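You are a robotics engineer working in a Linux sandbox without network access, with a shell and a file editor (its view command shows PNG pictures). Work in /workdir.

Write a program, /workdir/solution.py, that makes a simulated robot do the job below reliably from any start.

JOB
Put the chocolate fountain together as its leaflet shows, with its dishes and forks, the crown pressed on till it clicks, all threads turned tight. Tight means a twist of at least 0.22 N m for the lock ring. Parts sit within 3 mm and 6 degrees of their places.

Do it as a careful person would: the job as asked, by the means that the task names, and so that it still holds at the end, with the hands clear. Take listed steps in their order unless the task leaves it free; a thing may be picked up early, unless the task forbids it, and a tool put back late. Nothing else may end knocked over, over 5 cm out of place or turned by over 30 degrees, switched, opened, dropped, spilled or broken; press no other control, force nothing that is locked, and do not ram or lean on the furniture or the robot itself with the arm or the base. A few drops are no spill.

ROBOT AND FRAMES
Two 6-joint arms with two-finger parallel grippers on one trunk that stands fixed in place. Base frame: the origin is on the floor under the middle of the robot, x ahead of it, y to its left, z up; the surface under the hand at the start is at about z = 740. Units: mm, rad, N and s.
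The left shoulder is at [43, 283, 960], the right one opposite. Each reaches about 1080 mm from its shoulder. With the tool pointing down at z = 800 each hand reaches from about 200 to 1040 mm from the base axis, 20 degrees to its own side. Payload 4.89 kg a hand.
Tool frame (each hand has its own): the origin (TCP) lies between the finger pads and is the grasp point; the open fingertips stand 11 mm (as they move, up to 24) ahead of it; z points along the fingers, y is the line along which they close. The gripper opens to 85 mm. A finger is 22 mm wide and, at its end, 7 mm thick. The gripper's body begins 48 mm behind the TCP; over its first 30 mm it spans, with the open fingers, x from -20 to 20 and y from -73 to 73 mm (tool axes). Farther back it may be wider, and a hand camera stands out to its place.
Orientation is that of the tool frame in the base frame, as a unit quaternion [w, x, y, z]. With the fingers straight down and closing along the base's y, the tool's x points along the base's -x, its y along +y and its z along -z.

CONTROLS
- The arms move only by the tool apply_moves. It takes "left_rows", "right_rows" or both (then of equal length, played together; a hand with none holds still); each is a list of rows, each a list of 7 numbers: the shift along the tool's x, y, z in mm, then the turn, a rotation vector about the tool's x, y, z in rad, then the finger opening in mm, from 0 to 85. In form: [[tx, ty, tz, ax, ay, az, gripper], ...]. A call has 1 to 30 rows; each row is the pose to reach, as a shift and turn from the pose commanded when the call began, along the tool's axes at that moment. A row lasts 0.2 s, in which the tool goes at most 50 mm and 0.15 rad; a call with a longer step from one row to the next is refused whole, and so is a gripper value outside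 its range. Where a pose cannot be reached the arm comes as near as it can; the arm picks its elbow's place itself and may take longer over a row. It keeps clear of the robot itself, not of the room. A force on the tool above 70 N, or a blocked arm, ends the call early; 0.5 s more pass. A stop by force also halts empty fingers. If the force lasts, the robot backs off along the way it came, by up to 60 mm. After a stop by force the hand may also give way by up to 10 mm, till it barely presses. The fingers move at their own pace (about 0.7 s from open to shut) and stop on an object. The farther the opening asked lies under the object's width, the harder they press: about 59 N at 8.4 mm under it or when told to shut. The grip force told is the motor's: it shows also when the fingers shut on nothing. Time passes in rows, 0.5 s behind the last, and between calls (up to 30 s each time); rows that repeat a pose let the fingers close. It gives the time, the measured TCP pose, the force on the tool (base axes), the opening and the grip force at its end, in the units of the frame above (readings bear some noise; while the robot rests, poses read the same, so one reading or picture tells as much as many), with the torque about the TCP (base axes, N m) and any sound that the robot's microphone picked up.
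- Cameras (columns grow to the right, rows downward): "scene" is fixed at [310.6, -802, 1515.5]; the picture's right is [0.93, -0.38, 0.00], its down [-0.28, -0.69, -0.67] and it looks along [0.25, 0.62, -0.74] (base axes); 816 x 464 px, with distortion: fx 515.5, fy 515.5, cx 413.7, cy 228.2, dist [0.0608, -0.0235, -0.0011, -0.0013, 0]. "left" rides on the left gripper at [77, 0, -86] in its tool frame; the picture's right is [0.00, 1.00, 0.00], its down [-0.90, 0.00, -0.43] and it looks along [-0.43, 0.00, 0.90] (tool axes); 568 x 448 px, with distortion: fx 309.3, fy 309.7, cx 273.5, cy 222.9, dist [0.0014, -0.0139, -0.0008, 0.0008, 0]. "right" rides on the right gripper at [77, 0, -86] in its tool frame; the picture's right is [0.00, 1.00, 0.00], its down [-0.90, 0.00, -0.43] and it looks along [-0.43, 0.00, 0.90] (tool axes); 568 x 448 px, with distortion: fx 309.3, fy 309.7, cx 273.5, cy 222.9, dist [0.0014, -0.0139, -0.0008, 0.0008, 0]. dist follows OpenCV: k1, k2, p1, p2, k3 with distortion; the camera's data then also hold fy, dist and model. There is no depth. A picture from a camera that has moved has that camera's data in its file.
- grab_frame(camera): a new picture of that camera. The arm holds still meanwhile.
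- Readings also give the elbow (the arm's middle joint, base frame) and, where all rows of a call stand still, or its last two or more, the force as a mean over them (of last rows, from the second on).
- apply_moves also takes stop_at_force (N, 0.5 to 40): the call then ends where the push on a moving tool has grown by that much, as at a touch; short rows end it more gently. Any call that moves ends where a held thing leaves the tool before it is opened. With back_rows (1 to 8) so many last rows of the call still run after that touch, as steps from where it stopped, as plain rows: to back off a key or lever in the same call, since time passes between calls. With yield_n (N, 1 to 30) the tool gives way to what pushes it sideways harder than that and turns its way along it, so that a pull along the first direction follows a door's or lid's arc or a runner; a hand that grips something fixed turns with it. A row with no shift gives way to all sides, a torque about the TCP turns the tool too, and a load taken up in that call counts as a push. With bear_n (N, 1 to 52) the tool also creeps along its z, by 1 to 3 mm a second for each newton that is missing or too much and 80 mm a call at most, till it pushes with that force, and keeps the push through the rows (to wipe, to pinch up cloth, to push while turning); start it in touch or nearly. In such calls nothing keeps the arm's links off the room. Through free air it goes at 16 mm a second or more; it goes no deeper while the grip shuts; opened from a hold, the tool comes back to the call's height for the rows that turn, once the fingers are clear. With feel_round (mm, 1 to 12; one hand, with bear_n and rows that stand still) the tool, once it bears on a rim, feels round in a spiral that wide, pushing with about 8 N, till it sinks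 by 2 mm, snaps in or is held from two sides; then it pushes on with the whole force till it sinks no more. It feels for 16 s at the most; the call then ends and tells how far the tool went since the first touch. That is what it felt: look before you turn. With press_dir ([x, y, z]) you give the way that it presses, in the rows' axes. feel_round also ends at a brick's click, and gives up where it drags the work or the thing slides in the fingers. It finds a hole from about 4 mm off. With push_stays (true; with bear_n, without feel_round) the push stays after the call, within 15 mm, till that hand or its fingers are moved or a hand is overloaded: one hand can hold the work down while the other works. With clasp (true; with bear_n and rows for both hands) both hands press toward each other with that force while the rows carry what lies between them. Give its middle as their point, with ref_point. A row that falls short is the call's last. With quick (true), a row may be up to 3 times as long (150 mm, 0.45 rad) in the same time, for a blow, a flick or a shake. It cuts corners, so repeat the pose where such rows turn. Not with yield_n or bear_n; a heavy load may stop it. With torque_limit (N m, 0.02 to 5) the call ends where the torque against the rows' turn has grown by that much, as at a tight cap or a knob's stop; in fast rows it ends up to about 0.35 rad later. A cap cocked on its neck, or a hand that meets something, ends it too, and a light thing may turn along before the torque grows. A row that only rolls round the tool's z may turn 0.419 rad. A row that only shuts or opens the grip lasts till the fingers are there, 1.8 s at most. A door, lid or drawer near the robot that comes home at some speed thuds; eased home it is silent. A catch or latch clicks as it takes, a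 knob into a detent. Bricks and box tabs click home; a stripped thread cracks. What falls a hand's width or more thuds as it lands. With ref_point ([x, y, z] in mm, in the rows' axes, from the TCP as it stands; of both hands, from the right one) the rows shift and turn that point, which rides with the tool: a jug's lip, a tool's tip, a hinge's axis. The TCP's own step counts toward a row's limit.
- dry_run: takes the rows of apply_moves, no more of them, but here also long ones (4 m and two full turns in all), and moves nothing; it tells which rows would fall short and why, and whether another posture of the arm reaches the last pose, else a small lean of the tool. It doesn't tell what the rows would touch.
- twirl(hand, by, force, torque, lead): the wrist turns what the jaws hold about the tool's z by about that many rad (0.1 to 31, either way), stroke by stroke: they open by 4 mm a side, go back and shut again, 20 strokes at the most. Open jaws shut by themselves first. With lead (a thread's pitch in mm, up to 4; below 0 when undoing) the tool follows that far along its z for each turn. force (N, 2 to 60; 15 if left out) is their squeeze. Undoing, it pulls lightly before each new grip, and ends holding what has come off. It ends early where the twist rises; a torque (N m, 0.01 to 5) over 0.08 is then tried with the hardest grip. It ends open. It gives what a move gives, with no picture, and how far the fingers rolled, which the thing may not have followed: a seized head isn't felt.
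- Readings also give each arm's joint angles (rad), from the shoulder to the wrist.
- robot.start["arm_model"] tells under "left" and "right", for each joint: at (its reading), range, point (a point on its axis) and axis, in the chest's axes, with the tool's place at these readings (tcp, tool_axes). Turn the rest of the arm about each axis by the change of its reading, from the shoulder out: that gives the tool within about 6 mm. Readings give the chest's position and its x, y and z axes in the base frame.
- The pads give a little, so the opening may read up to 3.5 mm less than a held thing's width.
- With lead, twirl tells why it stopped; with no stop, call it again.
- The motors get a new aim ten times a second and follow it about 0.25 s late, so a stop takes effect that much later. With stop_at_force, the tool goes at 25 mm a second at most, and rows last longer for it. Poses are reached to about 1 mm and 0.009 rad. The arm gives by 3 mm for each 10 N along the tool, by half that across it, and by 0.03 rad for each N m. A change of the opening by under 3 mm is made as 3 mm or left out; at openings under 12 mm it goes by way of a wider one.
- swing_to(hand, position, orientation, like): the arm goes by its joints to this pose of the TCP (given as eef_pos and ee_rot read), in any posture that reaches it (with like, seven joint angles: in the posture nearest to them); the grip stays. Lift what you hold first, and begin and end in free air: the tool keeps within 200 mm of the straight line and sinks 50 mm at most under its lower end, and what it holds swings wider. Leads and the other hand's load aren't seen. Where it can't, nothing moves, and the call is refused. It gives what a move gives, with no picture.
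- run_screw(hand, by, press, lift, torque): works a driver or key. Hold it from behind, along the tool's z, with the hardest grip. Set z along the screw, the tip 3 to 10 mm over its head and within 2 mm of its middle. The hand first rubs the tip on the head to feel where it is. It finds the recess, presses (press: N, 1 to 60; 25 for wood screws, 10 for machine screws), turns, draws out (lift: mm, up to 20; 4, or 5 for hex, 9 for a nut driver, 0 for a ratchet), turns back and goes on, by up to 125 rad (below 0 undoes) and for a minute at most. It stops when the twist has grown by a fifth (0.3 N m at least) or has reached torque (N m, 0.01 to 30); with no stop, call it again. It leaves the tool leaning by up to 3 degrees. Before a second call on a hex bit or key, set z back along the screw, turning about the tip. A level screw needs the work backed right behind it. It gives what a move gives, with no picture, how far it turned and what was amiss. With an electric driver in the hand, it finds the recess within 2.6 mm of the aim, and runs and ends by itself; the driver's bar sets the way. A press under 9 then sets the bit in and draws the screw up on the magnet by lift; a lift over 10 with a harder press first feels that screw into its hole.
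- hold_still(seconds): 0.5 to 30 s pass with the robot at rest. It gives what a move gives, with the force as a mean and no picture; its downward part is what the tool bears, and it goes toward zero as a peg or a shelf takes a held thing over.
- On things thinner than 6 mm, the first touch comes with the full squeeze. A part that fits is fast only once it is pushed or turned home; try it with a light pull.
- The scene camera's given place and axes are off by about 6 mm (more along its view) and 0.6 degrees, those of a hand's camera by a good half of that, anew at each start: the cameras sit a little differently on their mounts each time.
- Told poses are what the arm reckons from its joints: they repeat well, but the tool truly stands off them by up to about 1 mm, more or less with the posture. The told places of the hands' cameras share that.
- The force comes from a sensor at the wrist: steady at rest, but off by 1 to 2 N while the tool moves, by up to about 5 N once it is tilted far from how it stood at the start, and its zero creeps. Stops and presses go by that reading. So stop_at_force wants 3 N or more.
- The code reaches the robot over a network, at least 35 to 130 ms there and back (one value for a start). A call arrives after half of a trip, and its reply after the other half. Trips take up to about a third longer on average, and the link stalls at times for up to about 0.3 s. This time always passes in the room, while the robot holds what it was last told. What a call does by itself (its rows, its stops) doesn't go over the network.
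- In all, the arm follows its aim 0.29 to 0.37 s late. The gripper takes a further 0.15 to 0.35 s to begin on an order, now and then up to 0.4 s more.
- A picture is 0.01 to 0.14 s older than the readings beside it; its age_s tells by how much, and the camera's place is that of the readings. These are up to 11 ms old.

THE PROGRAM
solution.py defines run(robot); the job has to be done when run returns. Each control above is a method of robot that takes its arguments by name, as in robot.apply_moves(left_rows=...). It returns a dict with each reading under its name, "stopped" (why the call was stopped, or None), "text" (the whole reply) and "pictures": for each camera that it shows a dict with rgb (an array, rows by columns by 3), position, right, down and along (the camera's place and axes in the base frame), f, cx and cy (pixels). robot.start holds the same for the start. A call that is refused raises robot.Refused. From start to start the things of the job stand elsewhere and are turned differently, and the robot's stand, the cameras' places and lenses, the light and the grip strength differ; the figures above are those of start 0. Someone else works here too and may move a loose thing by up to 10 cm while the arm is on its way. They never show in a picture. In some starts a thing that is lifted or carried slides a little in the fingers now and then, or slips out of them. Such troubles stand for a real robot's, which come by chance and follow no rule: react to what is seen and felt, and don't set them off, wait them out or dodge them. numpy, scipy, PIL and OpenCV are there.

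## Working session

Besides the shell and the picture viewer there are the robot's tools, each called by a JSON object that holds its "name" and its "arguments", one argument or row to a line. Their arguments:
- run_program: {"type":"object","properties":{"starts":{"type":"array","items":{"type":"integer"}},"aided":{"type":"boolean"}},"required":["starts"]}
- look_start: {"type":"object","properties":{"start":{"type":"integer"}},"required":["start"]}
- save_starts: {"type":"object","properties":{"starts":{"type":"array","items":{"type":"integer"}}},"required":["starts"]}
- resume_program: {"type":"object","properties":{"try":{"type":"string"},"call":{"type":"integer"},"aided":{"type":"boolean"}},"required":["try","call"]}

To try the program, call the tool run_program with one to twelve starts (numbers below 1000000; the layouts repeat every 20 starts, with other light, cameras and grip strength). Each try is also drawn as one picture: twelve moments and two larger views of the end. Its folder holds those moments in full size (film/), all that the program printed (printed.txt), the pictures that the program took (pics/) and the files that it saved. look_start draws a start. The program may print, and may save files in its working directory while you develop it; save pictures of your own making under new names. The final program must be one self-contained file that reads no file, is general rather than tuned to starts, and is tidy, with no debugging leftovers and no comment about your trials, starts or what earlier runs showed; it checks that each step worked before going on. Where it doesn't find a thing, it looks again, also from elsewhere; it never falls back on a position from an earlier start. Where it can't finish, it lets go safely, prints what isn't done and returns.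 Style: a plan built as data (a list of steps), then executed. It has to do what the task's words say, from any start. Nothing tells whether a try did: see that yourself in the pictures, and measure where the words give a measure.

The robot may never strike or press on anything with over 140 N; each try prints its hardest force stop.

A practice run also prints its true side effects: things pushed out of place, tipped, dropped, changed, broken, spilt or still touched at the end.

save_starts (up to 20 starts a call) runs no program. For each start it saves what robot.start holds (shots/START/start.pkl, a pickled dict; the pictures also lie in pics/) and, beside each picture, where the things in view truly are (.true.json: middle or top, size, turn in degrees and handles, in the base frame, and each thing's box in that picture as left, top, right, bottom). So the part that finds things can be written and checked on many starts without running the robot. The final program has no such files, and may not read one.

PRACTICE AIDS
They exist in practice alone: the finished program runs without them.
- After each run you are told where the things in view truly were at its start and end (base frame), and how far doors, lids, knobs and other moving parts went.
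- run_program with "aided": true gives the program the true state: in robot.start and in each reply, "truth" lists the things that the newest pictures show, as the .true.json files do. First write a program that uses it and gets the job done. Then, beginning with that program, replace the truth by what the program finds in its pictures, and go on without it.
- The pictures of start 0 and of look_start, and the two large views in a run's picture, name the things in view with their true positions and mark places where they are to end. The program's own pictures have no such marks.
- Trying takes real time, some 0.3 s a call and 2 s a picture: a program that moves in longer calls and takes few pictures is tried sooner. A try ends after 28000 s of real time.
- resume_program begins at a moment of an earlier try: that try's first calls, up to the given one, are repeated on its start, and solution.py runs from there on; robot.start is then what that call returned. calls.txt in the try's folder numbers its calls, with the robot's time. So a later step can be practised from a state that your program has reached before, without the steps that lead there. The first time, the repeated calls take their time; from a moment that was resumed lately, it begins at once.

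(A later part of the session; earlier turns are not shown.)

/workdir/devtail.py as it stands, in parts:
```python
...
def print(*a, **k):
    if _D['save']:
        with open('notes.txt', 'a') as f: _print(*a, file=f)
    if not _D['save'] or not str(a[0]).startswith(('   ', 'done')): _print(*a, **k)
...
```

{"name": "run_program", "arguments": {
  "starts": [310,311,312,313,314,315,316,317],
  "aided": true
}}

```text
start 310: the program ran to its end; ended at 1132 s after 350 calls; force stops 0; side effects: none; picture: runs/020_start310/film.png
truly, at the start (base frame, mm): fountain base middle [566.0, -103.0, 794.0], turned -89.0 degrees; dip dish middle [348.0, -206.0, 757.0], turned 18.0 degrees; dip dish middle [603.0, -481.0, 757.0], turned 175.0 degrees; steel basin middle [548.0, 113.0, 756.0], turned -87.0 degrees; plastic auger middle [671.0, 47.0, 797.0], turned -91.0 degrees; steel tower middle [724.0, -111.0, 806.0], turned -103.0 degrees; large tier middle [811.0, 108.0, 757.0], turned -21.0 degrees; medium tier middle [706.0, -317.0, 756.0], turned -81.0 degrees; small tier middle [708.0, -472.0, 755.0], turned -94.0 degrees; dipping fork middle [398.0, -343.0, 746.0], turned 165.0 degrees; dipping fork middle [504.0, -389.0, 746.0], turned 169.0 degrees; dipping fork middle [565.0, -365.0, 746.0], turned 179.0 degrees; dipping fork middle [612.0, -308.0, 746.0], turned -166.0 degrees; lock ring middle [498.0, -567.0, 747.0], turned 166.0 degrees; fountain crown middle [689.0, -608.0, 752.0], turned -41.0 degrees; short red candle middle [546.0, 266.0, 771.0], turned -90.0 degrees
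truly, at the end (base frame, mm): 
  the lock ring slipped out of the fingers
  the tower slipped out of the fingers
  the tower slipped out of the fingers
  the large tier slipped out of the fingers
Stopped: the large tier is nowhere to be seen. Not done: large tier onto the tower; medium tier onto the tower; small tier onto the tower; crown onto the tower; crown pressed till it clicks; fork 1 into its holder; fork 2 into its holder; fork 3 into its holder; fork 4 into its holder; all looked over

start 311: the program ran to its end; ended at 745 s after 295 calls; force stops 0; side effects: none; picture: runs/020_start311/film.png
truly, at the start (base frame, mm): fountain base middle [601.0, -105.0, 794.0], turned -178.0 degrees; dip dish middle [750.0, -604.0, 757.0], turned 176.0 degrees; dip dish middle [474.0, -341.0, 757.0], turned -161.0 degrees; steel basin middle [604.0, 137.0, 756.0], turned -110.0 degrees; plastic auger middle [800.0, 17.0, 797.0], turned -104.0 degrees; steel tower middle [803.0, -128.0, 806.0], turned -119.0 degrees; large tier middle [803.0, 156.0, 757.0], turned 109.0 degrees; medium tier middle [801.0, -270.0, 756.0], turned -84.0 degrees; small tier middle [548.0, -548.0, 755.0], turned 140.0 degrees; dipping fork middle [547.0, -320.0, 746.0], turned 178.0 degrees; dipping fork middle [615.0, -327.0, 746.0], turned -175.0 degrees; dipping fork middle [661.0, -330.0, 746.0], turned -179.0 degrees; dipping fork middle [720.0, -340.0, 746.0], turned 177.0 degrees; lock ring middle [768.0, -475.0, 747.0], turned -17.0 degrees; fountain crown middle [865.0, -471.0, 752.0], turned -33.0 degrees; candle cup middle [578.0, 283.0, 753.0], turned 0.0 degrees
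truly, at the end (base frame, mm): fountain base middle [601.0, -105.0, 794.0], turned -178.0 degrees; dip dish middle [515.0, -40.0, 773.0], turned 72.0 degrees; dip dish middle [681.0, -34.0, 773.0], turned -116.0 degrees; steel basin middle [600.0, -104.0, 818.0], turned -105.0 degrees; plastic auger middle [600.0, -105.0, 891.0], turned -104.0 degrees; steel tower middle [601.0, -105.0, 885.0], turned -119.0 degrees; large tier middle [601.0, -106.0, 858.0], turned 109.0 degrees; medium tier middle [600.0, -106.0, 889.0], turned -53.0 degrees; small tier middle [601.0, -106.0, 918.0], turned 140.0 degrees; dipping fork middle [697.0, -182.0, 834.0], turned 42.0 degrees; dipping fork middle [509.0, -188.0, 834.0], turned -27.0 degrees; dipping fork middle [696.0, -140.0, 834.0], turned -105.0 degrees; dipping fork middle [507.0, -146.0, 834.0], turned 25.0 degrees; lock ring middle [601.0, -105.0, 812.0], turned -73.0 degrees; fountain crown middle [601.0, -105.0, 953.0], turned -33.0 degrees
  the dish slipped out of the fingers
  the basin slipped out of the fingers

start 312: the program ran to its end; ended at 1506 s after 235 calls; force stops 0; side effects: none; picture: runs/020_start312/film.png
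truly, at the start (base frame, mm): fountain base middle [688.0, 32.0, 794.0], turned -80.0 degrees; dip dish middle [634.0, -479.0, 757.0], turned 97.0 degrees; dip dish middle [701.0, -393.0, 757.0], turned 25.0 degrees; steel basin middle [720.0, 272.0, 756.0], turned -89.0 degrees; plastic auger middle [856.0, 191.0, 797.0], turned -87.0 degrees; steel tower middle [844.0, 254.0, 806.0], turned -106.0 degrees; large tier middle [964.0, 271.0, 757.0], turned -21.0 degrees; medium tier middle [812.0, -413.0, 756.0], turned -16.0 degrees; small tier middle [876.0, -8.0, 755.0], turned 78.0 degrees; dipping fork middle [627.0, -250.0, 746.0], turned 172.0 degrees; dipping fork middle [669.0, -244.0, 746.0], turned -179.0 degrees; dipping fork middle [845.0, -141.0, 746.0], turned 175.0 degrees; dipping fork middle [731.0, -232.0, 746.0], turned 165.0 degrees; lock ring middle [557.0, -157.0, 747.0], turned -129.0 degrees; fountain crown middle [972.0, -367.0, 752.0], turned -158.0 degrees; candle cup middle [628.0, 383.0, 753.0], turned 0.0 degrees
truly, at the end (base frame, mm): fountain base middle [686.0, 33.0, 794.0], turned -80.0 degrees; dip dish middle [634.0, -61.0, 773.0], turned -157.0 degrees; dip dish middle [605.0, 102.0, 773.0], turned 15.0 degrees; steel basin middle [687.0, 33.0, 818.0], turned -116.0 degrees; plastic auger middle [687.0, 33.0, 891.0], turned -87.0 degrees; steel tower middle [813.0, 64.0, 760.0], turned 54.0 degrees; large tier middle [964.0, 271.0, 757.0], turned -21.0 degrees; medium tier middle [812.0, -413.0, 756.0], turned -16.0 degrees; small tier middle [897.0, -31.0, 755.0], turned 88.0 degrees; dipping fork middle [627.0, -250.0, 746.0], turned 172.0 degrees; dipping fork middle [669.0, -244.0, 746.0], turned -179.0 degrees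; dipping fork middle [845.0, -141.0, 746.0], turned 175.0 degrees; dipping fork middle [731.0, -232.0, 746.0], turned 165.0 degrees; lock ring middle [687.0, 32.0, 812.0], turned -104.0 degrees; fountain crown middle [972.0, -367.0, 752.0], turned -158.0 degrees
  the basin slipped out of the fingers
  the lock ring slipped out of the fingers
  the lock ring is not tight
  the lock ring is not tight
  the tower slipped out of the fingers
  the tower slipped out of the fingers
Stopped: there is no way to take the tower. Not done: tower over the auger; large tier onto the tower; medium tier onto the tower; small tier onto the tower; crown onto the tower; crown pressed till it clicks; fork 1 into its holder; fork 2 into its holder; fork 3 into its holder; fork 4 into its holder; all looked over

start 313: the program ran to its end; ended at 889 s after 333 calls; force stops 0; side effects: none; picture: runs/020_start313/film.png
truly, at the start (base frame, mm): fountain base middle [484.0, 77.0, 794.0], turned -16.0 degrees; dip dish middle [740.0, 13.0, 757.0], turned -174.0 degrees; dip dish middle [482.0, -369.0, 757.0], turned -72.0 degrees; steel basin middle [547.0, 313.0, 756.0], turned -89.0 degrees; plastic auger middle [678.0, 272.0, 797.0], turned -66.0 degrees; steel tower middle [671.0, 337.0, 806.0], turned -17.0 degrees; large tier middle [884.0, 292.0, 757.0], turned -7.0 degrees; medium tier middle [718.0, -179.0, 756.0], turned -177.0 degrees; small tier middle [719.0, -424.0, 755.0], turned -100.0 degrees; dipping fork middle [415.0, -153.0, 746.0], turned -173.0 degrees; dipping fork middle [539.0, -197.0, 746.0], turned -180.0 degrees; dipping fork middle [576.0, -161.0, 746.0], turned -173.0 degrees; dipping fork middle [620.0, -169.0, 746.0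], turned -174.0 degrees; lock ring middle [616.0, -285.0, 747.0], turned -155.0 degrees; fountain crown middle [767.0, -319.0, 752.0], turned -26.0 degrees; short red candle middle [546.0, 466.0, 771.0], turned -90.0 degrees
truly, at the end (base frame, mm): 
  the dish is not where it was
  the basin slipped out of the fingers
  the auger slipped out of the fingers
  the crown slipped out of the fingers
  the fingers did not get hold of the crown
  the hand met something on its way down to the crown
  the fingers did not get hold of the crown
  the fingers did not get hold of the crown
  the fingers did not get hold of the crown
  the fingers did not get hold of the crown
  the fingers did not get hold of the crown
  the fingers did not get hold of the crown
  the fingers did not get hold of the crown
Stopped: the fingers did not get hold of the crown. Not done: crown onto the tower; crown pressed till it clicks; fork 1 into its holder; fork 2 into its holder; fork 3 into its holder; fork 4 into its holder; all looked over

start 314: the program ran to its end; ended at 1122 s after 397 calls; force stops 0; side effects: none; picture: runs/020_start314/film.png
truly, at the start (base frame, mm): fountain base middle [651.0, 13.0, 794.0], turned -98.0 degrees; dip dish middle [804.0, -302.0, 757.0], turned -73.0 degrees; dip dish middle [586.0, -454.0, 757.0], turned -30.0 degrees; steel basin middle [601.0, 248.0, 756.0], turned -89.0 degrees; plastic auger middle [758.0, 231.0, 797.0], turned -52.0 degrees; steel tower middle [839.0, 211.0, 806.0], turned 39.0 degrees; large tier middle [866.0, 318.0, 757.0], turned -90.0 degrees; medium tier middle [402.0, -171.0, 756.0], turned 22.0 degrees; small tier middle [810.0, -186.0, 755.0], turned -16.0 degrees; dipping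 fork middle [524.0, -207.0, 746.0], turned 154.0 degrees; dipping fork middle [621.0, -215.0, 746.0], turned 167.0 degrees; dipping fork middle [679.0, -221.0, 746.0], turned 178.0 degrees; dipping fork middle [728.0, -217.0, 746.0], turned 169.0 degrees; lock ring middle [773.0, -410.0, 747.0], turned -80.0 degrees; fountain crown middle [908.0, -380.0, 752.0], turned -16.0 degrees; candle cup middle [578.0, 383.0, 753.0], turned 0.0 degrees
truly, at the end (base frame, mm): fountain base middle [651.0, 13.0, 794.0], turned -98.0 degrees; dip dish middle [571.0, -60.0, 773.0], turned -20.0 degrees; dip dish middle [595.0, 105.0, 773.0], turned -80.0 degrees; steel basin middle [651.0, 12.0, 818.0], turned -90.0 degrees; steel tower middle [651.0, 13.0, 885.0], turned 25.0 degrees; large tier middle [651.0, 14.0, 858.0], turned -83.0 degrees; medium tier middle [650.0, 14.0, 889.0], turned 33.0 degrees; small tier middle [866.0, -206.0, 764.0], turned -176.0 degrees; dipping fork middle [524.0, -207.0, 746.0], turned 154.0 degrees; dipping fork middle [621.0, -215.0, 746.0], turned 167.0 degrees; dipping fork middle [653.0, -214.0, 746.0], turned 1.0 degrees; dipping fork middle [728.0, -217.0, 746.0], turned 169.0 degrees; lock ring middle [651.0, 13.0, 812.0], turned -83.0 degrees; fountain crown middle [908.0, -380.0, 752.0], turned -16.0 degrees
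  the dish slipped out of the fingers
  the dish is not where it was
  the dish slipped out of the fingers
  the large tier slipped out of the fingers
  the medium tier slipped out of the fingers
  the small tier slipped out of the fingers
Stopped: the small tier is nowhere to be seen. Not done: small tier onto the tower; crown onto the tower; crown pressed till it clicks; fork 1 into its holder; fork 2 into its holder; fork 3 into its holder; fork 4 into its holder; all looked over

start 315: the program ran to its end; ended at 1149 s after 423 calls; force stops 0; side effects: none; picture: runs/020_start315/film.png
truly, at the start (base frame, mm): fountain base middle [455.0, 20.0, 794.0], turned 5.0 degrees; dip dish middle [458.0, -427.0, 757.0], turned -178.0 degrees; dip dish middle [629.0, -365.0, 757.0], turned 89.0 degrees; steel basin middle [528.0, 256.0, 756.0], turned -15.0 degrees; plastic auger middle [732.0, 190.0, 797.0], turned -61.0 degrees; steel tower middle [716.0, -7.0, 806.0], turned -44.0 degrees; large tier middle [840.0, 289.0, 757.0], turned 68.0 degrees; medium tier middle [710.0, -177.0, 756.0], turned -102.0 degrees; small tier middle [717.0, -294.0, 755.0], turned -89.0 degrees; dipping fork middle [466.0, -232.0, 746.0], turned -177.0 degrees; dipping fork middle [521.0, -242.0, 746.0], turned 179.0 degrees; dipping fork middle [576.0, -189.0, 746.0], turned -178.0 degrees; dipping fork middle [616.0, -197.0, 746.0], turned -172.0 degrees; lock ring middle [557.0, -455.0, 747.0], turned -135.0 degrees; fountain crown middle [907.0, -325.0, 752.0], turned -89.0 degrees; short red candle middle [546.0, 416.0, 771.0], turned -90.0 degrees
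truly, at the end (base frame, mm): fountain base middle [455.0, 20.0, 794.0], turned 4.0 degrees; dip dish middle [543.0, -41.0, 773.0], turned 150.0 degrees; dip dish middle [377.0, -55.0, 773.0], turned -142.0 degrees; steel basin middle [454.0, 20.0, 818.0], turned -15.0 degrees; plastic auger middle [455.0, 20.0, 891.0], turned -92.0 degrees; steel tower middle [455.0, 20.0, 885.0], turned -44.0 degrees; large tier middle [455.0, 21.0, 858.0], turned 33.0 degrees; medium tier middle [455.0, 21.0, 889.0], turned -87.0 degrees; small tier middle [455.0, 20.0, 918.0], turned -91.0 degrees; dipping fork middle [546.0, 65.0, 834.0], turned 124.0 degrees; dipping fork middle [542.0, 107.0, 834.0], turned 77.0 degrees; dipping fork middle [358.0, 50.0, 834.0], turned 61.0 degrees; dipping fork middle [355.0, 92.0, 834.0], turned 67.0 degrees; fountain crown middle [455.0, 20.0, 953.0], turned -89.0 degrees
  the dish slipped out of the fingers
  the dish slipped out of the fingers
  the basin slipped out of the fingers
  the lock ring slipped out of the fingers
  the auger slipped out of the fingers
  the large tier slipped out of the fingers
  the small tier slipped out of the fingers
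  the fork had to be pushed into the open

start 316: the program ran to its end; ended at 1259 s after 376 calls; force stops 0; side effects: none; picture: runs/020_start316/film.png
truly, at the start (base frame, mm): fountain base middle [541.0, -75.0, 794.0], turned -92.0 degrees; dip dish middle [448.0, -425.0, 757.0], turned 79.0 degrees; dip dish middle [341.0, -173.0, 757.0], turned 143.0 degrees; steel basin middle [617.0, 175.0, 756.0], turned -96.0 degrees; plastic auger middle [735.0, 42.0, 797.0], turned -69.0 degrees; steel tower middle [740.0, -54.0, 806.0], turned 39.0 degrees; large tier middle [846.0, 188.0, 757.0], turned -88.0 degrees; medium tier middle [719.0, -307.0, 756.0], turned -86.0 degrees; small tier middle [656.0, -568.0, 755.0], turned 57.0 degrees; dipping fork middle [429.0, -309.0, 746.0], turned -162.0 degrees; dipping fork middle [496.0, -304.0, 746.0], turned 164.0 degrees; dipping fork middle [577.0, -285.0, 746.0], turned -172.0 degrees; dipping fork middle [631.0, -321.0, 746.0], turned 170.0 degrees; lock ring middle [616.0, -460.0, 747.0], turned 54.0 degrees; fountain crown middle [715.0, -430.0, 752.0], turned 119.0 degrees; short red candle middle [546.0, 316.0, 771.0], turned -90.0 degrees
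truly, at the end (base frame, mm): fountain base middle [540.0, -75.0, 794.0], turned -92.0 degrees; dip dish middle [475.0, 10.0, 773.0], turned 62.0 degrees; dip dish middle [469.0, -156.0, 773.0], turned 158.0 degrees; steel basin middle [540.0, -75.0, 818.0], turned -92.0 degrees; plastic auger middle [540.0, -75.0, 891.0], turned -81.0 degrees; steel tower middle [540.0, -75.0, 885.0], turned 39.0 degrees; large tier middle [541.0, -75.0, 858.0], turned -132.0 degrees; medium tier middle [541.0, -76.0, 889.0], turned -74.0 degrees; small tier middle [540.0, -75.0, 918.0], turned 99.0 degrees; dipping fork middle [575.0, -171.0, 834.0], turned 32.0 degrees; dipping fork middle [616.0, -172.0, 834.0], turned 28.0 degrees; dipping fork middle [581.0, 18.0, 834.0], turned -171.0 degrees; dipping fork middle [623.0, 16.0, 834.0], turned -85.0 degrees; fountain crown middle [540.0, -75.0, 953.0], turned 120.0 degrees
  the lock ring slipped out of the fingers
  the auger slipped out of the fingers

start 317: the program ran to its end; ended at 574 s after 171 calls; force stops 0; side effects: none; picture: runs/020_start317/film.png
truly, at the start (base frame, mm): fountain base middle [457.0, 12.0, 794.0], turned -96.0 degrees; dip dish middle [610.0, -479.0, 757.0], turned 155.0 degrees; dip dish middle [435.0, -376.0, 757.0], turned -105.0 degrees; steel basin middle [603.0, 278.0, 756.0], turned -101.0 degrees; plastic auger middle [655.0, 86.0, 797.0], turned -70.0 degrees; steel tower middle [716.0, -51.0, 806.0], turned 177.0 degrees; large tier middle [848.0, 262.0, 757.0], turned -17.0 degrees; medium tier middle [738.0, -182.0, 756.0], turned -91.0 degrees; small tier middle [690.0, -293.0, 755.0], turned -98.0 degrees; dipping fork middle [391.0, -209.0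, 746.0], turned 160.0 degrees; dipping fork middle [462.0, -221.0, 746.0], turned 178.0 degrees; dipping fork middle [498.0, -222.0, 746.0], turned -179.0 degrees; dipping fork middle [577.0, -254.0, 746.0], turned 168.0 degrees; lock ring middle [823.0, -377.0, 747.0], turned 42.0 degrees; fountain crown middle [766.0, -463.0, 752.0], turned -102.0 degrees; short red candle middle [546.0, 416.0, 771.0], turned -90.0 degrees
truly, at the end (base frame, mm): fountain base middle [457.0, 12.0, 794.0], turned -96.0 degrees; dip dish middle [380.0, -64.0, 773.0], turned -115.0 degrees; dip dish middle [397.0, 101.0, 773.0], turned -135.0 degrees; steel basin middle [456.0, 11.0, 818.0], turned -100.0 degrees; plastic auger middle [480.0, -8.0, 829.0], turned 142.0 degrees; steel tower middle [716.0, -51.0, 806.0], turned 177.0 degrees; large tier middle [848.0, 262.0, 757.0], turned -17.0 degrees; medium tier middle [738.0, -182.0, 756.0], turned -91.0 degrees; small tier middle [690.0, -293.0, 755.0], turned -98.0 degrees; dipping fork middle [391.0, -209.0, 746.0], turned 160.0 degrees; dipping fork middle [462.0, -221.0, 746.0], turned 176.0 degrees; dipping fork middle [480.0, -199.0, 746.0], turned 11.0 degrees; dipping fork middle [577.0, -254.0, 746.0], turned 168.0 degrees; lock ring middle [457.0, 12.0, 812.0], turned 105.0 degrees; fountain crown middle [766.0, -463.0, 752.0], turned -102.0 degrees
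  the dish slipped out of the fingers
  the hand met something on its way down to the dish
  the dish has to be set down and taken anew
  the auger slipped out of the fingers
Stopped: there is no way to take the auger. Not done: auger onto the drive pin; tower over the auger; large tier onto the tower; medium tier onto the tower; small tier onto the tower; crown onto the tower; crown pressed till it clicks; fork 1 into its holder; fork 2 into its holder; fork 3 into its holder; fork 4 into its holder; all looked over
```

```bash
cd /workdir; for s in 310 312 313 314 317; do echo == $s; grep -E "DROP|LANDED|^  [a-z]|TRUTH|shove|put down|inspect" runs/020_start$s/notes.txt | cut -c1-200 | head -50; done
```

```text
== 310
    DROP lock ring row 5 of 16 at [ 537.3 -302.2  881. ] from [ 498.2 -567.3  746.7] base [ 566.9 -103.6  740. ]
  the lock ring slipped out of the fingers
    TRUTH elsewhere dipping fork [516.0, -385.0, 746.0] 90 believed [ 503.7 -389.3  746.3] pic 32 tool [ 513.5 -236.2 1028.5]
    TRUTH elsewhere dipping fork [580.0, -367.0, 746.0] 90 believed [ 564.9 -365.3  746.3] pic 32 tool [ 513.5 -236.2 1028.5]
    LANDED lock ring [([544.0, -341.0, 747.0], 0)] #32
    DROP tower row 4 of 11 at [ 692.8 -109.8 1100.6] from [ 724.5 -111.5  805.8] base [ 566.5 -103.7  740. ]
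  the tower slipped out of the fingers
    LANDED tower [([732.0, 14.0, 761.0], 95)] #46
  the tower slipped out of the fingers
    inspect tower [703.1  40.2 760.5] 1.66
    DROP large tier row 6 of 14 at [ 651.9  -66.1 1020.3] from [811.9 112.8 757. ] base [ 566.5 -103.7  740. ]
  the large tier slipped out of the fingers
    inspect large tier [ 678.3 -118.8  809.7] 1.24
    inspect large tier [558.3 -66.3 929. ] 0.54
    inspect large tier [ 678.5 -154.4  810.9] 1.25
    inspect large tier [ 539.5 -134.8  916.8] 0.41
    inspect large tier [761.5  24.2 757. ] 0.0
    inspect large tier [474.5 353.8 757. ] 0.0
    inspect large tier [677.5 281.1 757. ] 0.0
    inspect large tier [760.4  22.1 776.2] 0.27
    inspect large tier [630.9 516.5 778.3] 0.46
    inspect large tier [629.7 529.1 757. ] 0.0
    inspect large tier [657.5 548.7 757. ] 0.0
    inspect large tier [629.5 529.2 757. ] 0.0
    inspect large tier [629.2 376.8 757. ] 0.0
    inspect large tier [657.3 548.7 757. ] 0.0
== 312
    DROP basin row 5 of 10 at [644.3  48.8 906.6] from [721.3 271.9 755.8] base [687.2  32.5 740. ]
  the basin slipped out of the fingers
    LANDED basin [([701.0, 182.0, 798.0], 54)] #27
    inspect basin [701.7 181.5 799.2] 0.92
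    DROP lock ring row 5 of 10 at [651.6 -22.  895.7] from [ 557.4 -156.7  746.7] base [688.7  31.9 740. ]
  the lock ring slipped out of the fingers
    LANDED lock ring [([689.0, 32.0, 880.0], 180)] #47
  the lock ring is not tight
  the lock ring is not tight
    DROP tower row 1 of 12 at [ 782.   165.5 1011.8] from [844.8 253.9 805.8] base [687.5  32.6 740. ]
  the tower slipped out of the fingers
    LANDED tower [([819.0, 75.0, 760.0], 95)] #61
    inspect tower [819.8  74.9 760.5] 1.66
  the tower slipped out of the fingers
    TRUTH elsewhere small tier [897.0, -31.0, 755.0] 0 believed [876.2  -8.3 755. ] pic 71 tool [ 688.   125.7 1013.7]
== 313
    TRUTH elsewhere dip dish [692.0, 85.0, 757.0] 0 believed [739.5  12.4 757.5] pic 21 tool [739.6  11.8 827.7]
  the dish is not where it was
    DROP basin row 1 of 10 at [450.6 156.  889.8] from [547.5 312.5 755.7] base [483.5  76.5 740. ]
  the basin slipped out of the fingers
    LANDED basin [([529.0, 259.0, 756.0], 0)] #30
    DROP auger row 3 of 11 at [548.1 141.8 979.1] from [678.2 271.8 797. ] base [483.2  76.1 740. ]
  the auger slipped out of the fingers
    LANDED auger [([659.0, 216.0, 751.0], 90)] #44
    inspect auger [658.3 216.1 751. ] 1.57
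    DROP crown row 2 of 18 at [ 677.8 -195.4  891. ] from [ 766.6 -319.1  752.4] base [482.6  76.6 740. ]
  the crown slipped out of the fingers
    LANDED crown [([635.0, -267.0, 752.0], 180)] #73
  the fingers did not get hold of the crown
  the hand met something on its way down to the crown
  the fingers did not get hold of the crown
  the fingers did not get hold of the crown
  the fingers did not get hold of the crown
  the fingers did not get hold of the crown
  the fingers did not get hold of the crown
  the fingers did not get hold of the crown
  the fingers did not get hold of the crown
== 314
    DROP dish row 1 of 18 at [ 587.6 -314.1  839. ] from [ 585.3 -453.2  757.5] base [650.3  12.9 740. ]
  the dish slipped out of the fingers
    LANDED dish [([804.0, -302.0, 757.0], 0), ([590.0, -375.0, 757.0], 0)] #19
    TRUTH elsewhere dip dish [537.0, -305.0, 757.0] 0 believed [ 589.  -374.5  757.5] pic 22 tool [ 589.6 -374.3  773.3]
  the dish is not where it was
    DROP dish row 4 of 10 at [ 641.  -131.9  827.6] from [ 803.1 -301.4  757.5] base [650.7  13.2 740. ]
  the dish slipped out of the fingers
    TRUTH elsewhere dipping fork [653.0, -214.0, 746.0] 90 believed [ 677.8 -220.7  746.3] pic 31 tool [ 566.7  -99.8 1028.7]
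    LANDED dish [([678.0, -180.0, 757.0], 0), ([596.0, 105.0, 773.0], 0)] #31
    inspect fork [ 652.8 -214.3  746.3] 1.57
    DROP large tier row 1 of 13 at [796.1 221.4 899.5] from [865.4 317.8 757. ] base [649.8  12.8 740. ]
  the large tier slipped out of the fingers
    LANDED large tier [([839.0, 281.0, 757.0], 0)] #62
    DROP medium tier row 0 of 13 at [ 462.5 -116.   891.1] from [ 401.6 -169.9  756. ] base [649.8  12.8 740. ]
  the medium tier slipped out of the fingers
    LANDED medium tier [([424.0, -155.0, 756.0], 0)] #70
    DROP small tier row 8 of 14 at [ 709.6  -61.1 1018.6] from [ 809.1 -185.2  755. ] base [649.5  13.4 740. ]
  the small tier slipped out of the fingers
    LANDED small tier [([866.0, -206.0, 764.0], 123)] #78
    inspect small tier [687.1  19.  948.8] 0.18
    inspect small tier [ 862.4 -204.4  755. ] 0.0
    inspect small tier [ 716.3 -238.   770.1] 2.04
    inspect small tier [658.2  48.1 954.1] 0.18
    inspect small tier [ 643.9 -600.8  755. ] 0.0
    inspect small tier [599.2 504.9 755. ] 0.0
    inspect small tier [591.7 464.4 755. ] 0.0
    inspect small tier [1044.2  441.1  769.4] 0.54
    inspect small tier [1040.7  390.2  771.8] 0.6
    inspect small tier [1042.3  466.3  771.9] 0.55
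    inspect small tier [832.5 528.3 763.9] 0.33
    inspect small tier [750.8 535.1 755. ] 0.0
    inspect small tier [841.9 533.7 755. ] 0.0
    inspect small tier [804.5 448.6 755. ] 0.0
== 317
    DROP dish row 8 of 23 at [ 487.2 -142.9  904.2] from [ 609.8 -478.1  757.5] base [457.   11.5 740. ]
  the dish slipped out of the fingers
    TRUTH elsewhere dipping fork [480.0, -199.0, 746.0] 90 believed [ 498.2 -221.5  746.3] pic 19 tool [ 435.3  -99.1 1027.8]
    LANDED dish [([510.0, -153.0, 757.0], 180), ([435.0, -376.0, 757.0], 0)] #19
  the hand met something on its way down to the dish
  the dish has to be set down and taken anew
    put down 2.68 [ 514.3 -444.7  773.9] [-1.4  0.8  0. ] 1.57
    DROP auger row 3 of 9 at [485.4  22.3 999.6] from [655.1  85.8 797. ] base [457.2  11.7 740. ]
  the auger slipped out of the fingers
    LANDED auger [([480.0, -8.0, 829.0], 91)] #48
    inspect auger [481.7  -5.1 826.9] 1.69
    inspect auger [463.  -30.1 825.6] 1.52
```

```bash
cd /workdir && grep -n "DROP tower" runs/020_start310/notes.txt runs/020_start312/notes.txt; awk '/DROP tower/{f=1} f{print; n++} n>75{exit}' runs/020_start310/notes.txt | cut -c1-230
```

```text
runs/020_start310/notes.txt:120:    DROP tower row 4 of 11 at [ 692.8 -109.8 1100.6] from [ 724.5 -111.5  805.8] base [ 566.5 -103.7  740. ]
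runs/020_start312/notes.txt:149:    DROP tower row 1 of 12 at [ 782.   165.5 1011.8] from [844.8 253.9 805.8] base [687.5  32.6 740. ]
    DROP tower row 4 of 11 at [ 692.8 -109.8 1100.6] from [ 724.5 -111.5  805.8] base [ 566.5 -103.7  740. ]
  the tower slipped out of the fingers
    LANDED tower [([732.0, 14.0, 761.0], 95)] #46
    check auger 0.25 1.0 [ 0.6  0.3 -0.5] 0.3 | err [ 0.9 -0.6 -0.5] tilt 0 0.3 #46
    found tower 0.3 [732.2  13.2 760.5] 1.66 | err [ 0.2 -0.8 -0.5] tilt 95 95.1
    choice 3.25 left [732.2  13.2 760.5] [ 1.4 -0.6 -0. ]
    TOOLDIFF [-0.8  0.8 -0.5]
    sight tower 0.24 [-1.   0.4  0. ] [(0.24, array([-1. ,  0.4,  0. ]))] | err [-0.8 -0.4 -0.5] tilt 95 95.1 #51
    sight tower 0.25 [0.2 0.1 0. ] [(0.25, array([0.2, 0.1, 0. ]))] | err [-0.6 -0.3 -0.5] tilt 95 95.1 #52
    grip 29.6 [-0.3  0.2 -0.6]
    said t=414 [741.1  72.1 842.2] w 20.4 F [-0.6, -0.2, -0.8] ['stopped in row 7 (left hand): the held thing left the tool; the commanded pose is now the measured one']
  the tower slipped out of the fingers
    TOOLDIFF [-1.4 -0.  -0.1]
    inspect tower [703.1  40.2 760.5] 1.66
    TOOLDIFF [-0.4 -1.2  0.1]
    TOOLDIFF [-1.5 -0.  -0.2]
    found tower 0.28 [703.6  40.1 760.5] 1.66 | err [-0.4 -0.9  0.5] tilt 95 95.1
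    choice 1.26 left [703.6  40.1 760.5] [ 1.3 -0.6  0. ]
    TOOLDIFF [-0.9  1.  -0.9]
    sight tower 0.27 [-0.1  0.6 -0. ] [(0.27, array([-0.1,  0.6,  0. ]))] | err [-0.5 -0.4  0.5] tilt 95 95.1 #60
    TOOLDIFF [-0.9  0.7 -0.5]
    sight tower 0.24 [ 0.1 -0.2  0. ] [(0.13, array([ 0.9, -0.3,  0. ]))] | err [-0.4 -0.6  0.5] tilt 95 95.1 #61
    grip 28.8 [-0.3  0.   0.1]
    load [0.36, 0.29, 0.26, 0.31, 0.23] moved [-0.3 -1.1  1.2] [ 0.2 -0.4 -0.3] | err [-0.9 -0.6 -0.8] tilt 0 0.4 #62
    fountain 0.0 0.0 [0. 0. 0.] 0.0
    said t=527 [549.1 -98.8 942.6] w 28.8 F [-0.2, -0.9, 0.4] ['stopped in row 7 (left hand): the force on the tool changed by as much as was asked; ']
    down [ 0.1 -0.5 -0.5]
    down [ 0.1 -0.5 -0.5]
    check tower 0.61 0.08 [-0.  -0.5 -0.9] 0.4 | err [ 0.3 -0.9 -1. ] tilt 0 0.4 #63
done: tower over the auger
    choice 1.64 left [810.4 107.9 757. ] [-0.3  0.7 -0. ]
    sight large tier 0.12 [-0.5  1.8 -0. ] [(0.32, array([ 1.7,  5.1, -0. ]))] | err [-3.  -3.3 -0. ] tilt 0 0.0 #64
    sight large tier 0.32 [-0.2 -0.1 -0. ] [(0.32, array([-0.2, -0.1, -0. ]))] | err [-1.1 -0.2 -0. ] tilt 0 0.0 #65
    grip 47.2 [ 0.  -0.1 -0.2]
    DROP large tier row 6 of 14 at [ 651.9  -66.1 1020.3] from [811.9 112.8 757. ] base [ 566.5 -103.7  740. ]
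  the large tier slipped out of the fingers
    check tower 0.43 1.0 [-0.8  0.6 -0.2] 0.1 #66
    TOOLDIFF [-1.  -1.4 -0.1]
    inspect large tier [ 678.3 -118.8  809.7] 1.24
    inspect large tier [558.3 -66.3 929. ] 0.54
    inspect large tier [ 678.5 -154.4  810.9] 1.25
    inspect large tier [ 539.5 -134.8  916.8] 0.41
    inspect large tier [761.5  24.2 757. ] 0.0
    inspect large tier [474.5 353.8 757. ] 0.0
    TOOLDIFF [-1.2 -0.1  0. ]
    TOOLDIFF [-0.6 -1.1  0.2]
    inspect large tier [677.5 281.1 757. ] 0.0
    TOOLDIFF [-1.3  0.  -0.2]
    TOOLDIFF [-0.5 -1.1 -0. ]
    inspect large tier [760.4  22.1 776.2] 0.27
    inspect large tier [630.9 516.5 778.3] 0.46
    TOOLDIFF [-1.5  0.   0. ]
    inspect large tier [629.7 529.1 757. ] 0.0
    TOOLDIFF [-1.3  0.4  0.1]
    TOOLDIFF [-1.5 -0.3  0.1]
    inspect large tier [657.5 548.7 757. ] 0.0
    TOOLDIFF [-1.2 -0.5  0.3]
    inspect large tier [629.5 529.2 757. ] 0.0
    TOOLDIFF [-1.5 -0.2  0.2]
    inspect large tier [629.2 376.8 757. ] 0.0
    TOOLDIFF [-1.2 -0.   0. ]
    inspect large tier [657.3 548.7 757. ] 0.0
    TOOLDIFF [-0.3 -1.3  0.1]
    TOOLDIFF [-1.2 -0.2  0.2]
Stopped: the large tier is nowhere to be seen. Not done: large tier onto the tower; medium tier onto the tower; small tier onto the tower; crown onto the tower; crown pressed till it clicks; fork 1 into its holder; fork 2 into its
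```

```bash
cd /workdir && awk '/DROP tower/{f=1} f{print; n++} n>60{exit}' runs/020_start312/notes.txt | cut -c1-230
```

```text
    DROP tower row 1 of 12 at [ 782.   165.5 1011.8] from [844.8 253.9 805.8] base [687.5  32.6 740. ]
  the tower slipped out of the fingers
    TOOLDIFF [ 0.9  1.6 -0.4]
    LANDED tower [([819.0, 75.0, 760.0], 95)] #61
    check auger 0.28 1.0 [ 0.1  0.9 -0.5] 0.4 | err [ 0.5  0.9 -0.5] tilt 0 0.4 #61
    TOOLDIFF [1.4 0.4 0.3]
    TOOLDIFF [ 1.  -0.7  0.1]
    TOOLDIFF [ 1.1  0.8 -0.2]
    inspect tower [819.8  74.9 760.5] 1.66
    TOOLDIFF [ 1.1  1.  -0.1]
    found tower 0.29 [819.7  74.9 760.5] 1.66 | err [ 0.7 -0.1  0.5] tilt 95 95.1
    choice 7
    choice 5.9 left [819.7  74.9 760.5] [-1.2 -0.   0. ]
    TOOLDIFF [0.5 1.  0.6]
    sight tower 0.26 [ 0.1 -0.2 -0. ] [(0.26, array([ 0.1, -0.2,  0. ]))] | err [ 0.8 -0.2  0.5] tilt 95 95.1 #69
    TOOLDIFF [ 0.5  1.2 -0.2]
    sight tower 0.21 [-0.2  0.  -0. ] [(0.21, array([-0.2,  0. ,  0. ]))] | err [ 0.6 -0.2  0.5] tilt 95 95.1 #70
    grip 29.3 [ 0.1 -0.1  0.3]
    said t=1452 [839.   26.8 835.9] w 20.5 F [-0.9, 0.1, -0.1] ['stopped in row 7 (left hand): the held thing left the tool; the commanded pose is now the measured one']
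  the tower slipped out of the fingers
    TOOLDIFF [ 0.4  1.6 -0. ]
    TRUTH elsewhere small tier [897.0, -31.0, 755.0] 0 believed [876.2  -8.3 755. ] pic 71 tool [ 688.   125.7 1013.7]
    check auger 0.27 1.0 [-0.2  1.3 -0.5] 0.4 | err [ 0.2  1.3 -0.5] tilt 0 0.4 #71
    review small tier -0.02 1.8 [1.  2.2 0. ]
    found small tier 0.3 [897.9 -31.5 755. ] 0.0 | err [ 0.9 -0.5  0. ] tilt 0 0.0
    TOOLDIFF [ 0.3  1.5 -0.3]
    found tower 0.28 [813.   64.3 760.5] 1.66 | err [0.  0.3 0.5] tilt 95 95.1
    choice 7
    choice 7
Stopped: there is no way to take the tower. Not done: tower over the auger; large tier onto the tower; medium tier onto the tower; small tier onto the tower; crown onto the tower; crown pressed till it clicks; fork 1 into its hold
```

```bash
cd /workdir && grep -B3 -H "left the tool" runs/*/notes.txt | grep -E "left the tool|grip" | cut -c1-220
```

```text
runs/017_start213/notes.txt:    said t=505 [ 483.2   76.  1007.8] w 35.2 F [-0.3, -0.9, -0.1] ['stopped in row 4 (right hand): the held thing left the tool; the commanded pose is now the measured one']
runs/017_start214/notes.txt:    said t=485 [ 649.2   14.5 1008. ] w 34.4 F [-0.2, 0.8, -0.4] ['stopped in row 4 (right hand): the held thing left the tool; the commanded pose is now the measured one']
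runs/017_start216/notes.txt-    grip 12.2 [ 0.4  0.1 -0.5]
runs/017_start216/notes.txt:    said t=498 [696.1 -97.5 961.7] w 2.4 F [-0.4, -0.1, 0.2] ['heard: thud', 'stopped in row 15 (right hand): the held thing left the tool; the commanded pose is now the measured one']
runs/017_start221/notes.txt:    said t=498 [ 612.1  -16.5 1004.9] w 34.4 F [-0.7, 0.0, 0.2] ['stopped in row 4 (right hand): the held thing left the tool; the commanded pose is now the measured one']
runs/018_start300/notes.txt:    said t=491 [ 691.4  -38.1 1005.5] w 34.8 F [0.1, -0.2, -0.7] ['stopped in row 4 (right hand): the held thing left the tool; the commanded pose is now the measured one']
runs/018_start301/notes.txt:    said t=535 [611.6 -17.1 997.2] w 30.0 F [0.3, 0.0, 0.8] ['stopped in row 3 (right hand): the held thing left the tool; the commanded pose is now the measured one']
runs/018_start302/notes.txt:    said t=490 [661.5 -93.4 996.4] w 34.3 F [0.4, -0.1, -1.1] ['stopped in row 3 (right hand): the held thing left the tool; the commanded pose is now the measured one']
runs/018_start303/notes.txt:    said t=488 [ 661.6  -26.9 1010.8] w 34.1 F [-0.3, -0.4, -0.5] ['stopped in row 4 (right hand): the held thing left the tool; the commanded pose is now the measured one']
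runs/018_start304/notes.txt:    said t=498 [ 593.6   62.  1001.2] w 35.3 F [0.3, -0.3, -0.6] ['stopped in row 4 (right hand): the held thing left the tool; the commanded pose is now the measured one']
runs/018_start305/notes.txt:    said t=506 [ 537.4  106.2 1011.3] w 32.9 F [0.1, 0.1, -1.0] ['stopped in row 4 (right hand): the held thing left the tool; the commanded pose is now the measured one']
runs/018_start306/notes.txt:    said t=484 [644.2 -91.8 998.2] w 34.9 F [-0.4, 0.7, -0.2] ['stopped in row 3 (right hand): the held thing left the tool; the commanded pose is now the measured one']
runs/018_start308/notes.txt-    grip 12.3 [-0.3  0.  -0.4]
runs/018_start308/notes.txt:    said t=602 [ 600.7 -357.3  807.5] w 3.3 F [-1.1, 0.1, 3.3] ['stopped in row 4 (right hand): the held thing left the tool; the commanded pose is now the measured one']
runs/018_start309/notes.txt:    said t=482 [ 546.1 -140.4  999.2] w 35.2 F [0.0, -0.3, -0.6] ['stopped in row 3 (right hand): the held thing left the tool; the commanded pose is now the measured one']
runs/019_start312/notes.txt-    grip 55.7 [-0.1 -0.4  1. ]
runs/019_start312/notes.txt:    said t=133 [ 634.  -478.3  828.7] w 47.3 F [-0.1, 0.3, -0.5] ['stopped in row 5 (right hand): the held thing left the tool; the commanded pose is now the measured one']
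runs/019_start312/notes.txt-    grip 3.3 [ 0.2  0.6 -1.5]
runs/019_start312/notes.txt:    said t=187 [667.4 218.7 828.1] w 0.0 F [-0.1, 0.2, -0.2] ['stopped in row 5 (left hand): the held thing left the tool; the commanded pose is now the measured one']
runs/019_start315/notes.txt:    said t=792 [454.1  19.7 998.5] w 34.6 F [-0.3, -0.2, 0.0] ['stopped in row 3 (right hand): the held thing left the tool; the commanded pose is now the measured one']
runs/020_start310/notes.txt-    grip 29.6 [-0.3  0.2 -0.6]
runs/020_start310/notes.txt:    said t=414 [741.1  72.1 842.2] w 20.4 F [-0.6, -0.2, -0.8] ['stopped in row 7 (left hand): the held thing left the tool; the commanded pose is now the measured one']
runs/020_start312/notes.txt-    grip 29.3 [ 0.1 -0.1  0.3]
runs/020_start312/notes.txt:    said t=1452 [839.   26.8 835.9] w 20.5 F [-0.9, 0.1, -0.1] ['stopped in row 7 (left hand): the held thing left the tool; the commanded pose is now the measured one']
runs/020_start315/notes.txt-    grip 54.3 [ 0.4 -0.4 -0.3]
runs/020_start315/notes.txt:    said t=327 [ 457.3 -426.8  826.4] w 44.5 F [-0.6, -0.2, 0.4] ['stopped in row 5 (right hand): the held thing left the tool; the commanded pose is now the measured one']
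runs/020_start315/notes.txt:    said t=969 [ 453.8   19.2 1001.5] w 31.2 F [-0.6, -0.5, 0.9] ['stopped in row 4 (right hand): the held thing left the tool; the commanded pose is now the measured one']
```

```bash
cd /workdir && awk '/DROP crown/{f=1} f{print; n++} n>30{exit}' runs/020_start313/notes.txt | cut -c1-230; grep -o "t=[0-9]*" runs/020_start312/notes.txt | tr '\n' ' '; ls runs/020_start310 runs/020_start310/film
```

```text
    DROP crown row 2 of 18 at [ 677.8 -195.4  891. ] from [ 766.6 -319.1  752.4] base [482.6  76.6 740. ]
  the crown slipped out of the fingers
    LANDED crown [([635.0, -267.0, 752.0], 180)] #73
    found crown 0.45 [ 634.9 -267.6  752.4] 3.14 | err [-0.1 -0.6  0.4] tilt 180 180.0
    choice 7
    choice 4.36 right [ 634.9 -267.6  752.4] [-0.8 -0.9  0. ]
    sight crown 0.44 [0.5 0.1 0. ] [(0.44, array([0.5, 0.1, 0. ]))] | err [ 0.4 -0.5  0.4] tilt 180 180.0 #75
    review fork 0.22 1.0 [ 0.  -0.1  0. ]
    sight crown 0.23 [-0.2 -0.2  0. ] [(0.07, array([ 2.2, -3.5,  0. ]))] | err [ 0.2 -0.7  0.4] tilt 180 180.0 #76
    grip 41.2 [ -9.8 -17.8   3.2]
  the fingers did not get hold of the crown
    choice 7
    choice 4.39 right [ 635.2 -267.7  752.4] [-0.8 -0.9  0. ]
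    sight crown 0.44 [ 0.4 -0.6  0. ] [(0.44, array([ 0.4, -0.6, -0. ]))] | err [-0.3 -0.3  0.4] tilt 180 180.0 #79
    review fork 0.26 1.0 [ 0.1 -0.5  0. ]
    said t=678 [ 644.3 -264.   768.4] w 70.5 F [0.4, 0.0, 2.1] ['stopped in row 11 (right hand): the force on the tool changed by as much as was asked; ']
  the hand met something on its way down to the crown
    choice 7
    choice 4.39 right [ 635.7 -268.3  752.4] [-0.6 -0.9  0. ]
    sight crown 0.44 [-0.3 -0.1  0. ] [(0.41, array([-0.3, -0.1, -0. ]))] | err [-0.6 -0.3  0.4] tilt 180 180.0 #82
    review fork 0.24 1.0 [-0.6  0.2 -0. ]
    sight crown 0.34 [0.4 0.4 0. ] [(0.09, array([ 2.4,  4. , -0. ]))] | err [-0.2  0.   0.4] tilt 180 180.0 #83
    grip 43.2 [-0.4 -1.8  1.3]
  the fingers did not get hold of the crown
    review fork 0.24 1.82 [ 1.7  1.  -0. ]
    choice 7
    choice 4.36 right [ 635.8 -268.   752.4] [-0.7 -0.9 -0. ]
    sight crown 0.44 [-0.4 -1.2  0. ] [(0.45, array([-0.4, -1.2, -0. ]))] #86
    review fork 0.25 1.0 [-0.3 -0.3  0. ]
    sight crown 0.32 [-0.   0.2  0. ] [(0.12, array([-6.,  4., -0.]))] #87
    grip 43.5 [-0.2 -0.6  0.9]
t=115 t=140 t=286 t=354 t=430 t=493 t=557 t=620 t=687 t=765 t=829 t=893 t=957 t=1023 t=1100 t=1164 t=1228 t=1291 t=1309 t=1338 t=1452 runs/020_start310:
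calls.txt
film
film.png
log.pkl
notes.txt
ov017_sight.jpg
ov018_sight.jpg
ov019_load.jpg
ov020_check.jpg
ov021_sight.jpg
ov022_sight.jpg
ov023_load.jpg
ov024_check.jpg
ov025_sight.jpg
ov026_sight.jpg
ov027_load.jpg
ov028_load.jpg
ov029_check.jpg
ov030_sight.jpg
ov031_sight.jpg
ov034_sight.jpg
ov035_sight.jpg
ov036_load.jpg
ov037_check.jpg
ov039_check.jpg
ov040_sight.jpg
ov041_sight.jpg
ov042_load.jpg
ov043_check.jpg
ov044_sight.jpg
ov045_sight.jpg
ov046_check.jpg
ov051_sight.jpg
ov052_sight.jpg
ov060_sight.jpg
ov061_sight.jpg
ov062_load.jpg
ov063_check.jpg
ov064_sight.jpg
ov065_sight.jpg
ov066_check.jpg
pics
printed.txt
solution.py

runs/020_start310/film:
00_0s.png
01_25s.png
02_53s.png
03_120s.png
04_153s.png
05_199s.png
06_314s.png
07_399s.png
08_506s.png
09_736s.png
10_937s.png
11_1132s.png
```

```bash
cd /workdir && grep -nE " (40[0-9]|41[0-9])(\.[0-9]+)? ?s" runs/020_start310/calls.txt | head -20; head -5 runs/020_start310/calls.txt; cat devtail.py | head -80
```

```text
148:148 404.0 s apply_moves
149:149 404.1 s grab_frame
150:150 405.7 s apply_moves
151:151 409.7 s apply_moves
152:152 409.8 s grab_frame
153:153 412.1 s apply_moves
154:154 414.0 s apply_moves
155:155 415.6 s apply_moves
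156:156 416.6 s apply_moves
1 2.0 s apply_moves
2 4.2 s apply_moves
3 4.2 s grab_frame
4 6.8 s apply_moves
5 6.8 s grab_frame


# ======== development aids
import pickle, time as _time
np.set_printoptions(precision=1, suppress=True, linewidth=220, legacy='1.25')
_D = {'truth': None, 'n': 0, 'job': None, 'last': {}, 'clock': 0, 'log': [], 'save': True, 'keep': False}
_NAMES = {'dish': 'dip dish', 'basin': 'steel basin', 'auger': 'plastic auger', 'tower': 'steel tower', 'crown': 'fountain crown', 'fork': 'dipping fork'}
_print = print
def print(*a, **k):
    if _D['save']:
        with open('notes.txt', 'a') as f: _print(*a, file=f)
    if not _D['save'] or not str(a[0]).startswith(('   ', 'done')): _print(*a, **k)
def watch(job): _D['job'] = job
def said(arm, reply, options):
    _D['clock'] = reply['clock']
    extra = [l[:260] for l in reply['text'].split('\n') if l and not l.startswith(('left', 'right', 'chest', 'clock'))]
    extra = [e.replace("the commanded pose now lies on the row's line, as far along as the tool got", '') for e in extra]
    if extra: print('    said t=%.0f' % reply['clock'], arm.tool.p, 'w', arm.width, 'F', reply[arm.side + '_force'], extra)
def shot(arm, view, reply):
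    _D['truth'] = reply.get('truth'); _D['n'] += 1; view.n = _D['n']
    job = _D['job']
    _D['log'].append(dict(n=view.n, side=arm.side, tool=(arm.tool.p, arm.tool.R), width=arm.width, mount=(arm.mount.pose.p, arm.mount.pose.R), truth=_D['truth'],
        held=arm.held and (arm.held.shape.name, arm.held.pose.p, arm.held.pose.R), things=[(getattr(t.shape, 'name', 'base' if t.shape is BASE else 'leaflet'), t.pose.p, t.pose.R) for t in job.things]))
    pickle.dump(_D['log'], open('log.pkl', 'wb'))
    for thing in job.loose:
        t = _true(thing)
        if t and len([u for u in _D['truth'] if u['name'] == t['name']]) == thing.shape.count and length(thing.middle - t['centre']) > 6 and not getattr(thing, 'told', 0):
            thing.told = 1; print('    TRUTH elsewhere', t['name'], t['centre'], t['tilt'], 'believed', thing.middle, 'pic', view.n, 'tool', arm.tool.p)
def _true(thing):
    name = getattr(thing.shape, 'name', 'fountain base'); name = _NAMES.get(name, name)
    L = [t for t in _D['truth'] or [] if t['name'] == name]
    return min(L, key=lambda t: length(thing.middle - t['centre'])) if L else None
def note(*a, show=None, check=None):
    if check is not None and _true(check):
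        t = _true(check); a += ('| err', check.middle - t['centre'], 'tilt', t['tilt'], round(np.degrees(check.pose.lean), 1))
    if show and _D['save']:
        v, things = show; sc = 1.0; im = v.rgb.astype(np.uint8).copy()
        for k, t in enumerate(things):
            for p in v.project(v.edges_of(t, things)[0])[::3]: cv2.circle(im, tuple(np.round(p * 4).astype(int)), 2, (0, 255, 0) if k == 0 else (0, 160, 255), -1, cv2.LINE_AA, 2)
        cv2.imwrite('ov%03d_%s.jpg' % (v.n, a[0]), im[::-1, ::-1, ::-1]); a += ('#%d' % v.n,)
    print('   ', *a, flush=True)
```

View /workdir/runs/020_start310/film.png

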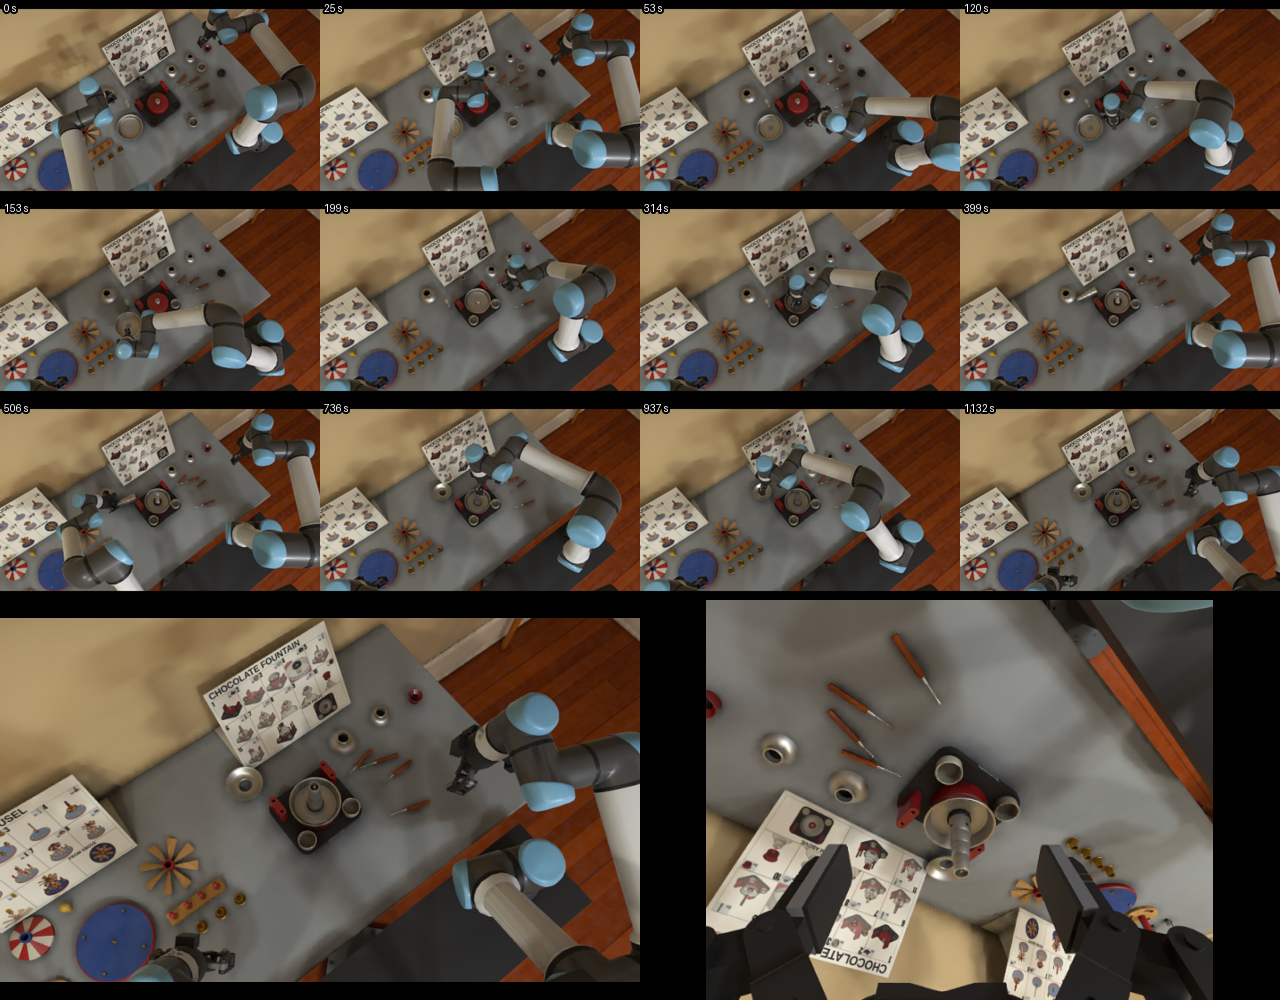

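```bash
cd /workdir && cat > solution.py <<'EOF'
import numpy as np
from scipy.spatial.transform import Rotation
def run(robot):
    r = robot.start
    w,x,y,z = r['left_ee_rot']; R = Rotation.from_quat([x,y,z,w]).as_matrix()
    up = R.T @ [0,0,1.0]
    for i in range(9):
        r = robot.apply_moves(left_rows=[[*(up*12).tolist(),0,0,0,20.6]])
        p = robot.grab_frame(camera='left')
        print(r['left_eef_pos'], r['left_width'], r['left_finger_force'], r['left_force'], r['left_wrist_torque'], r['stopped'], [(t['centre'], t['tilt']) for t in p['truth'] if t['name']=='steel tower'])
EOF
```

```text
(no output)
```

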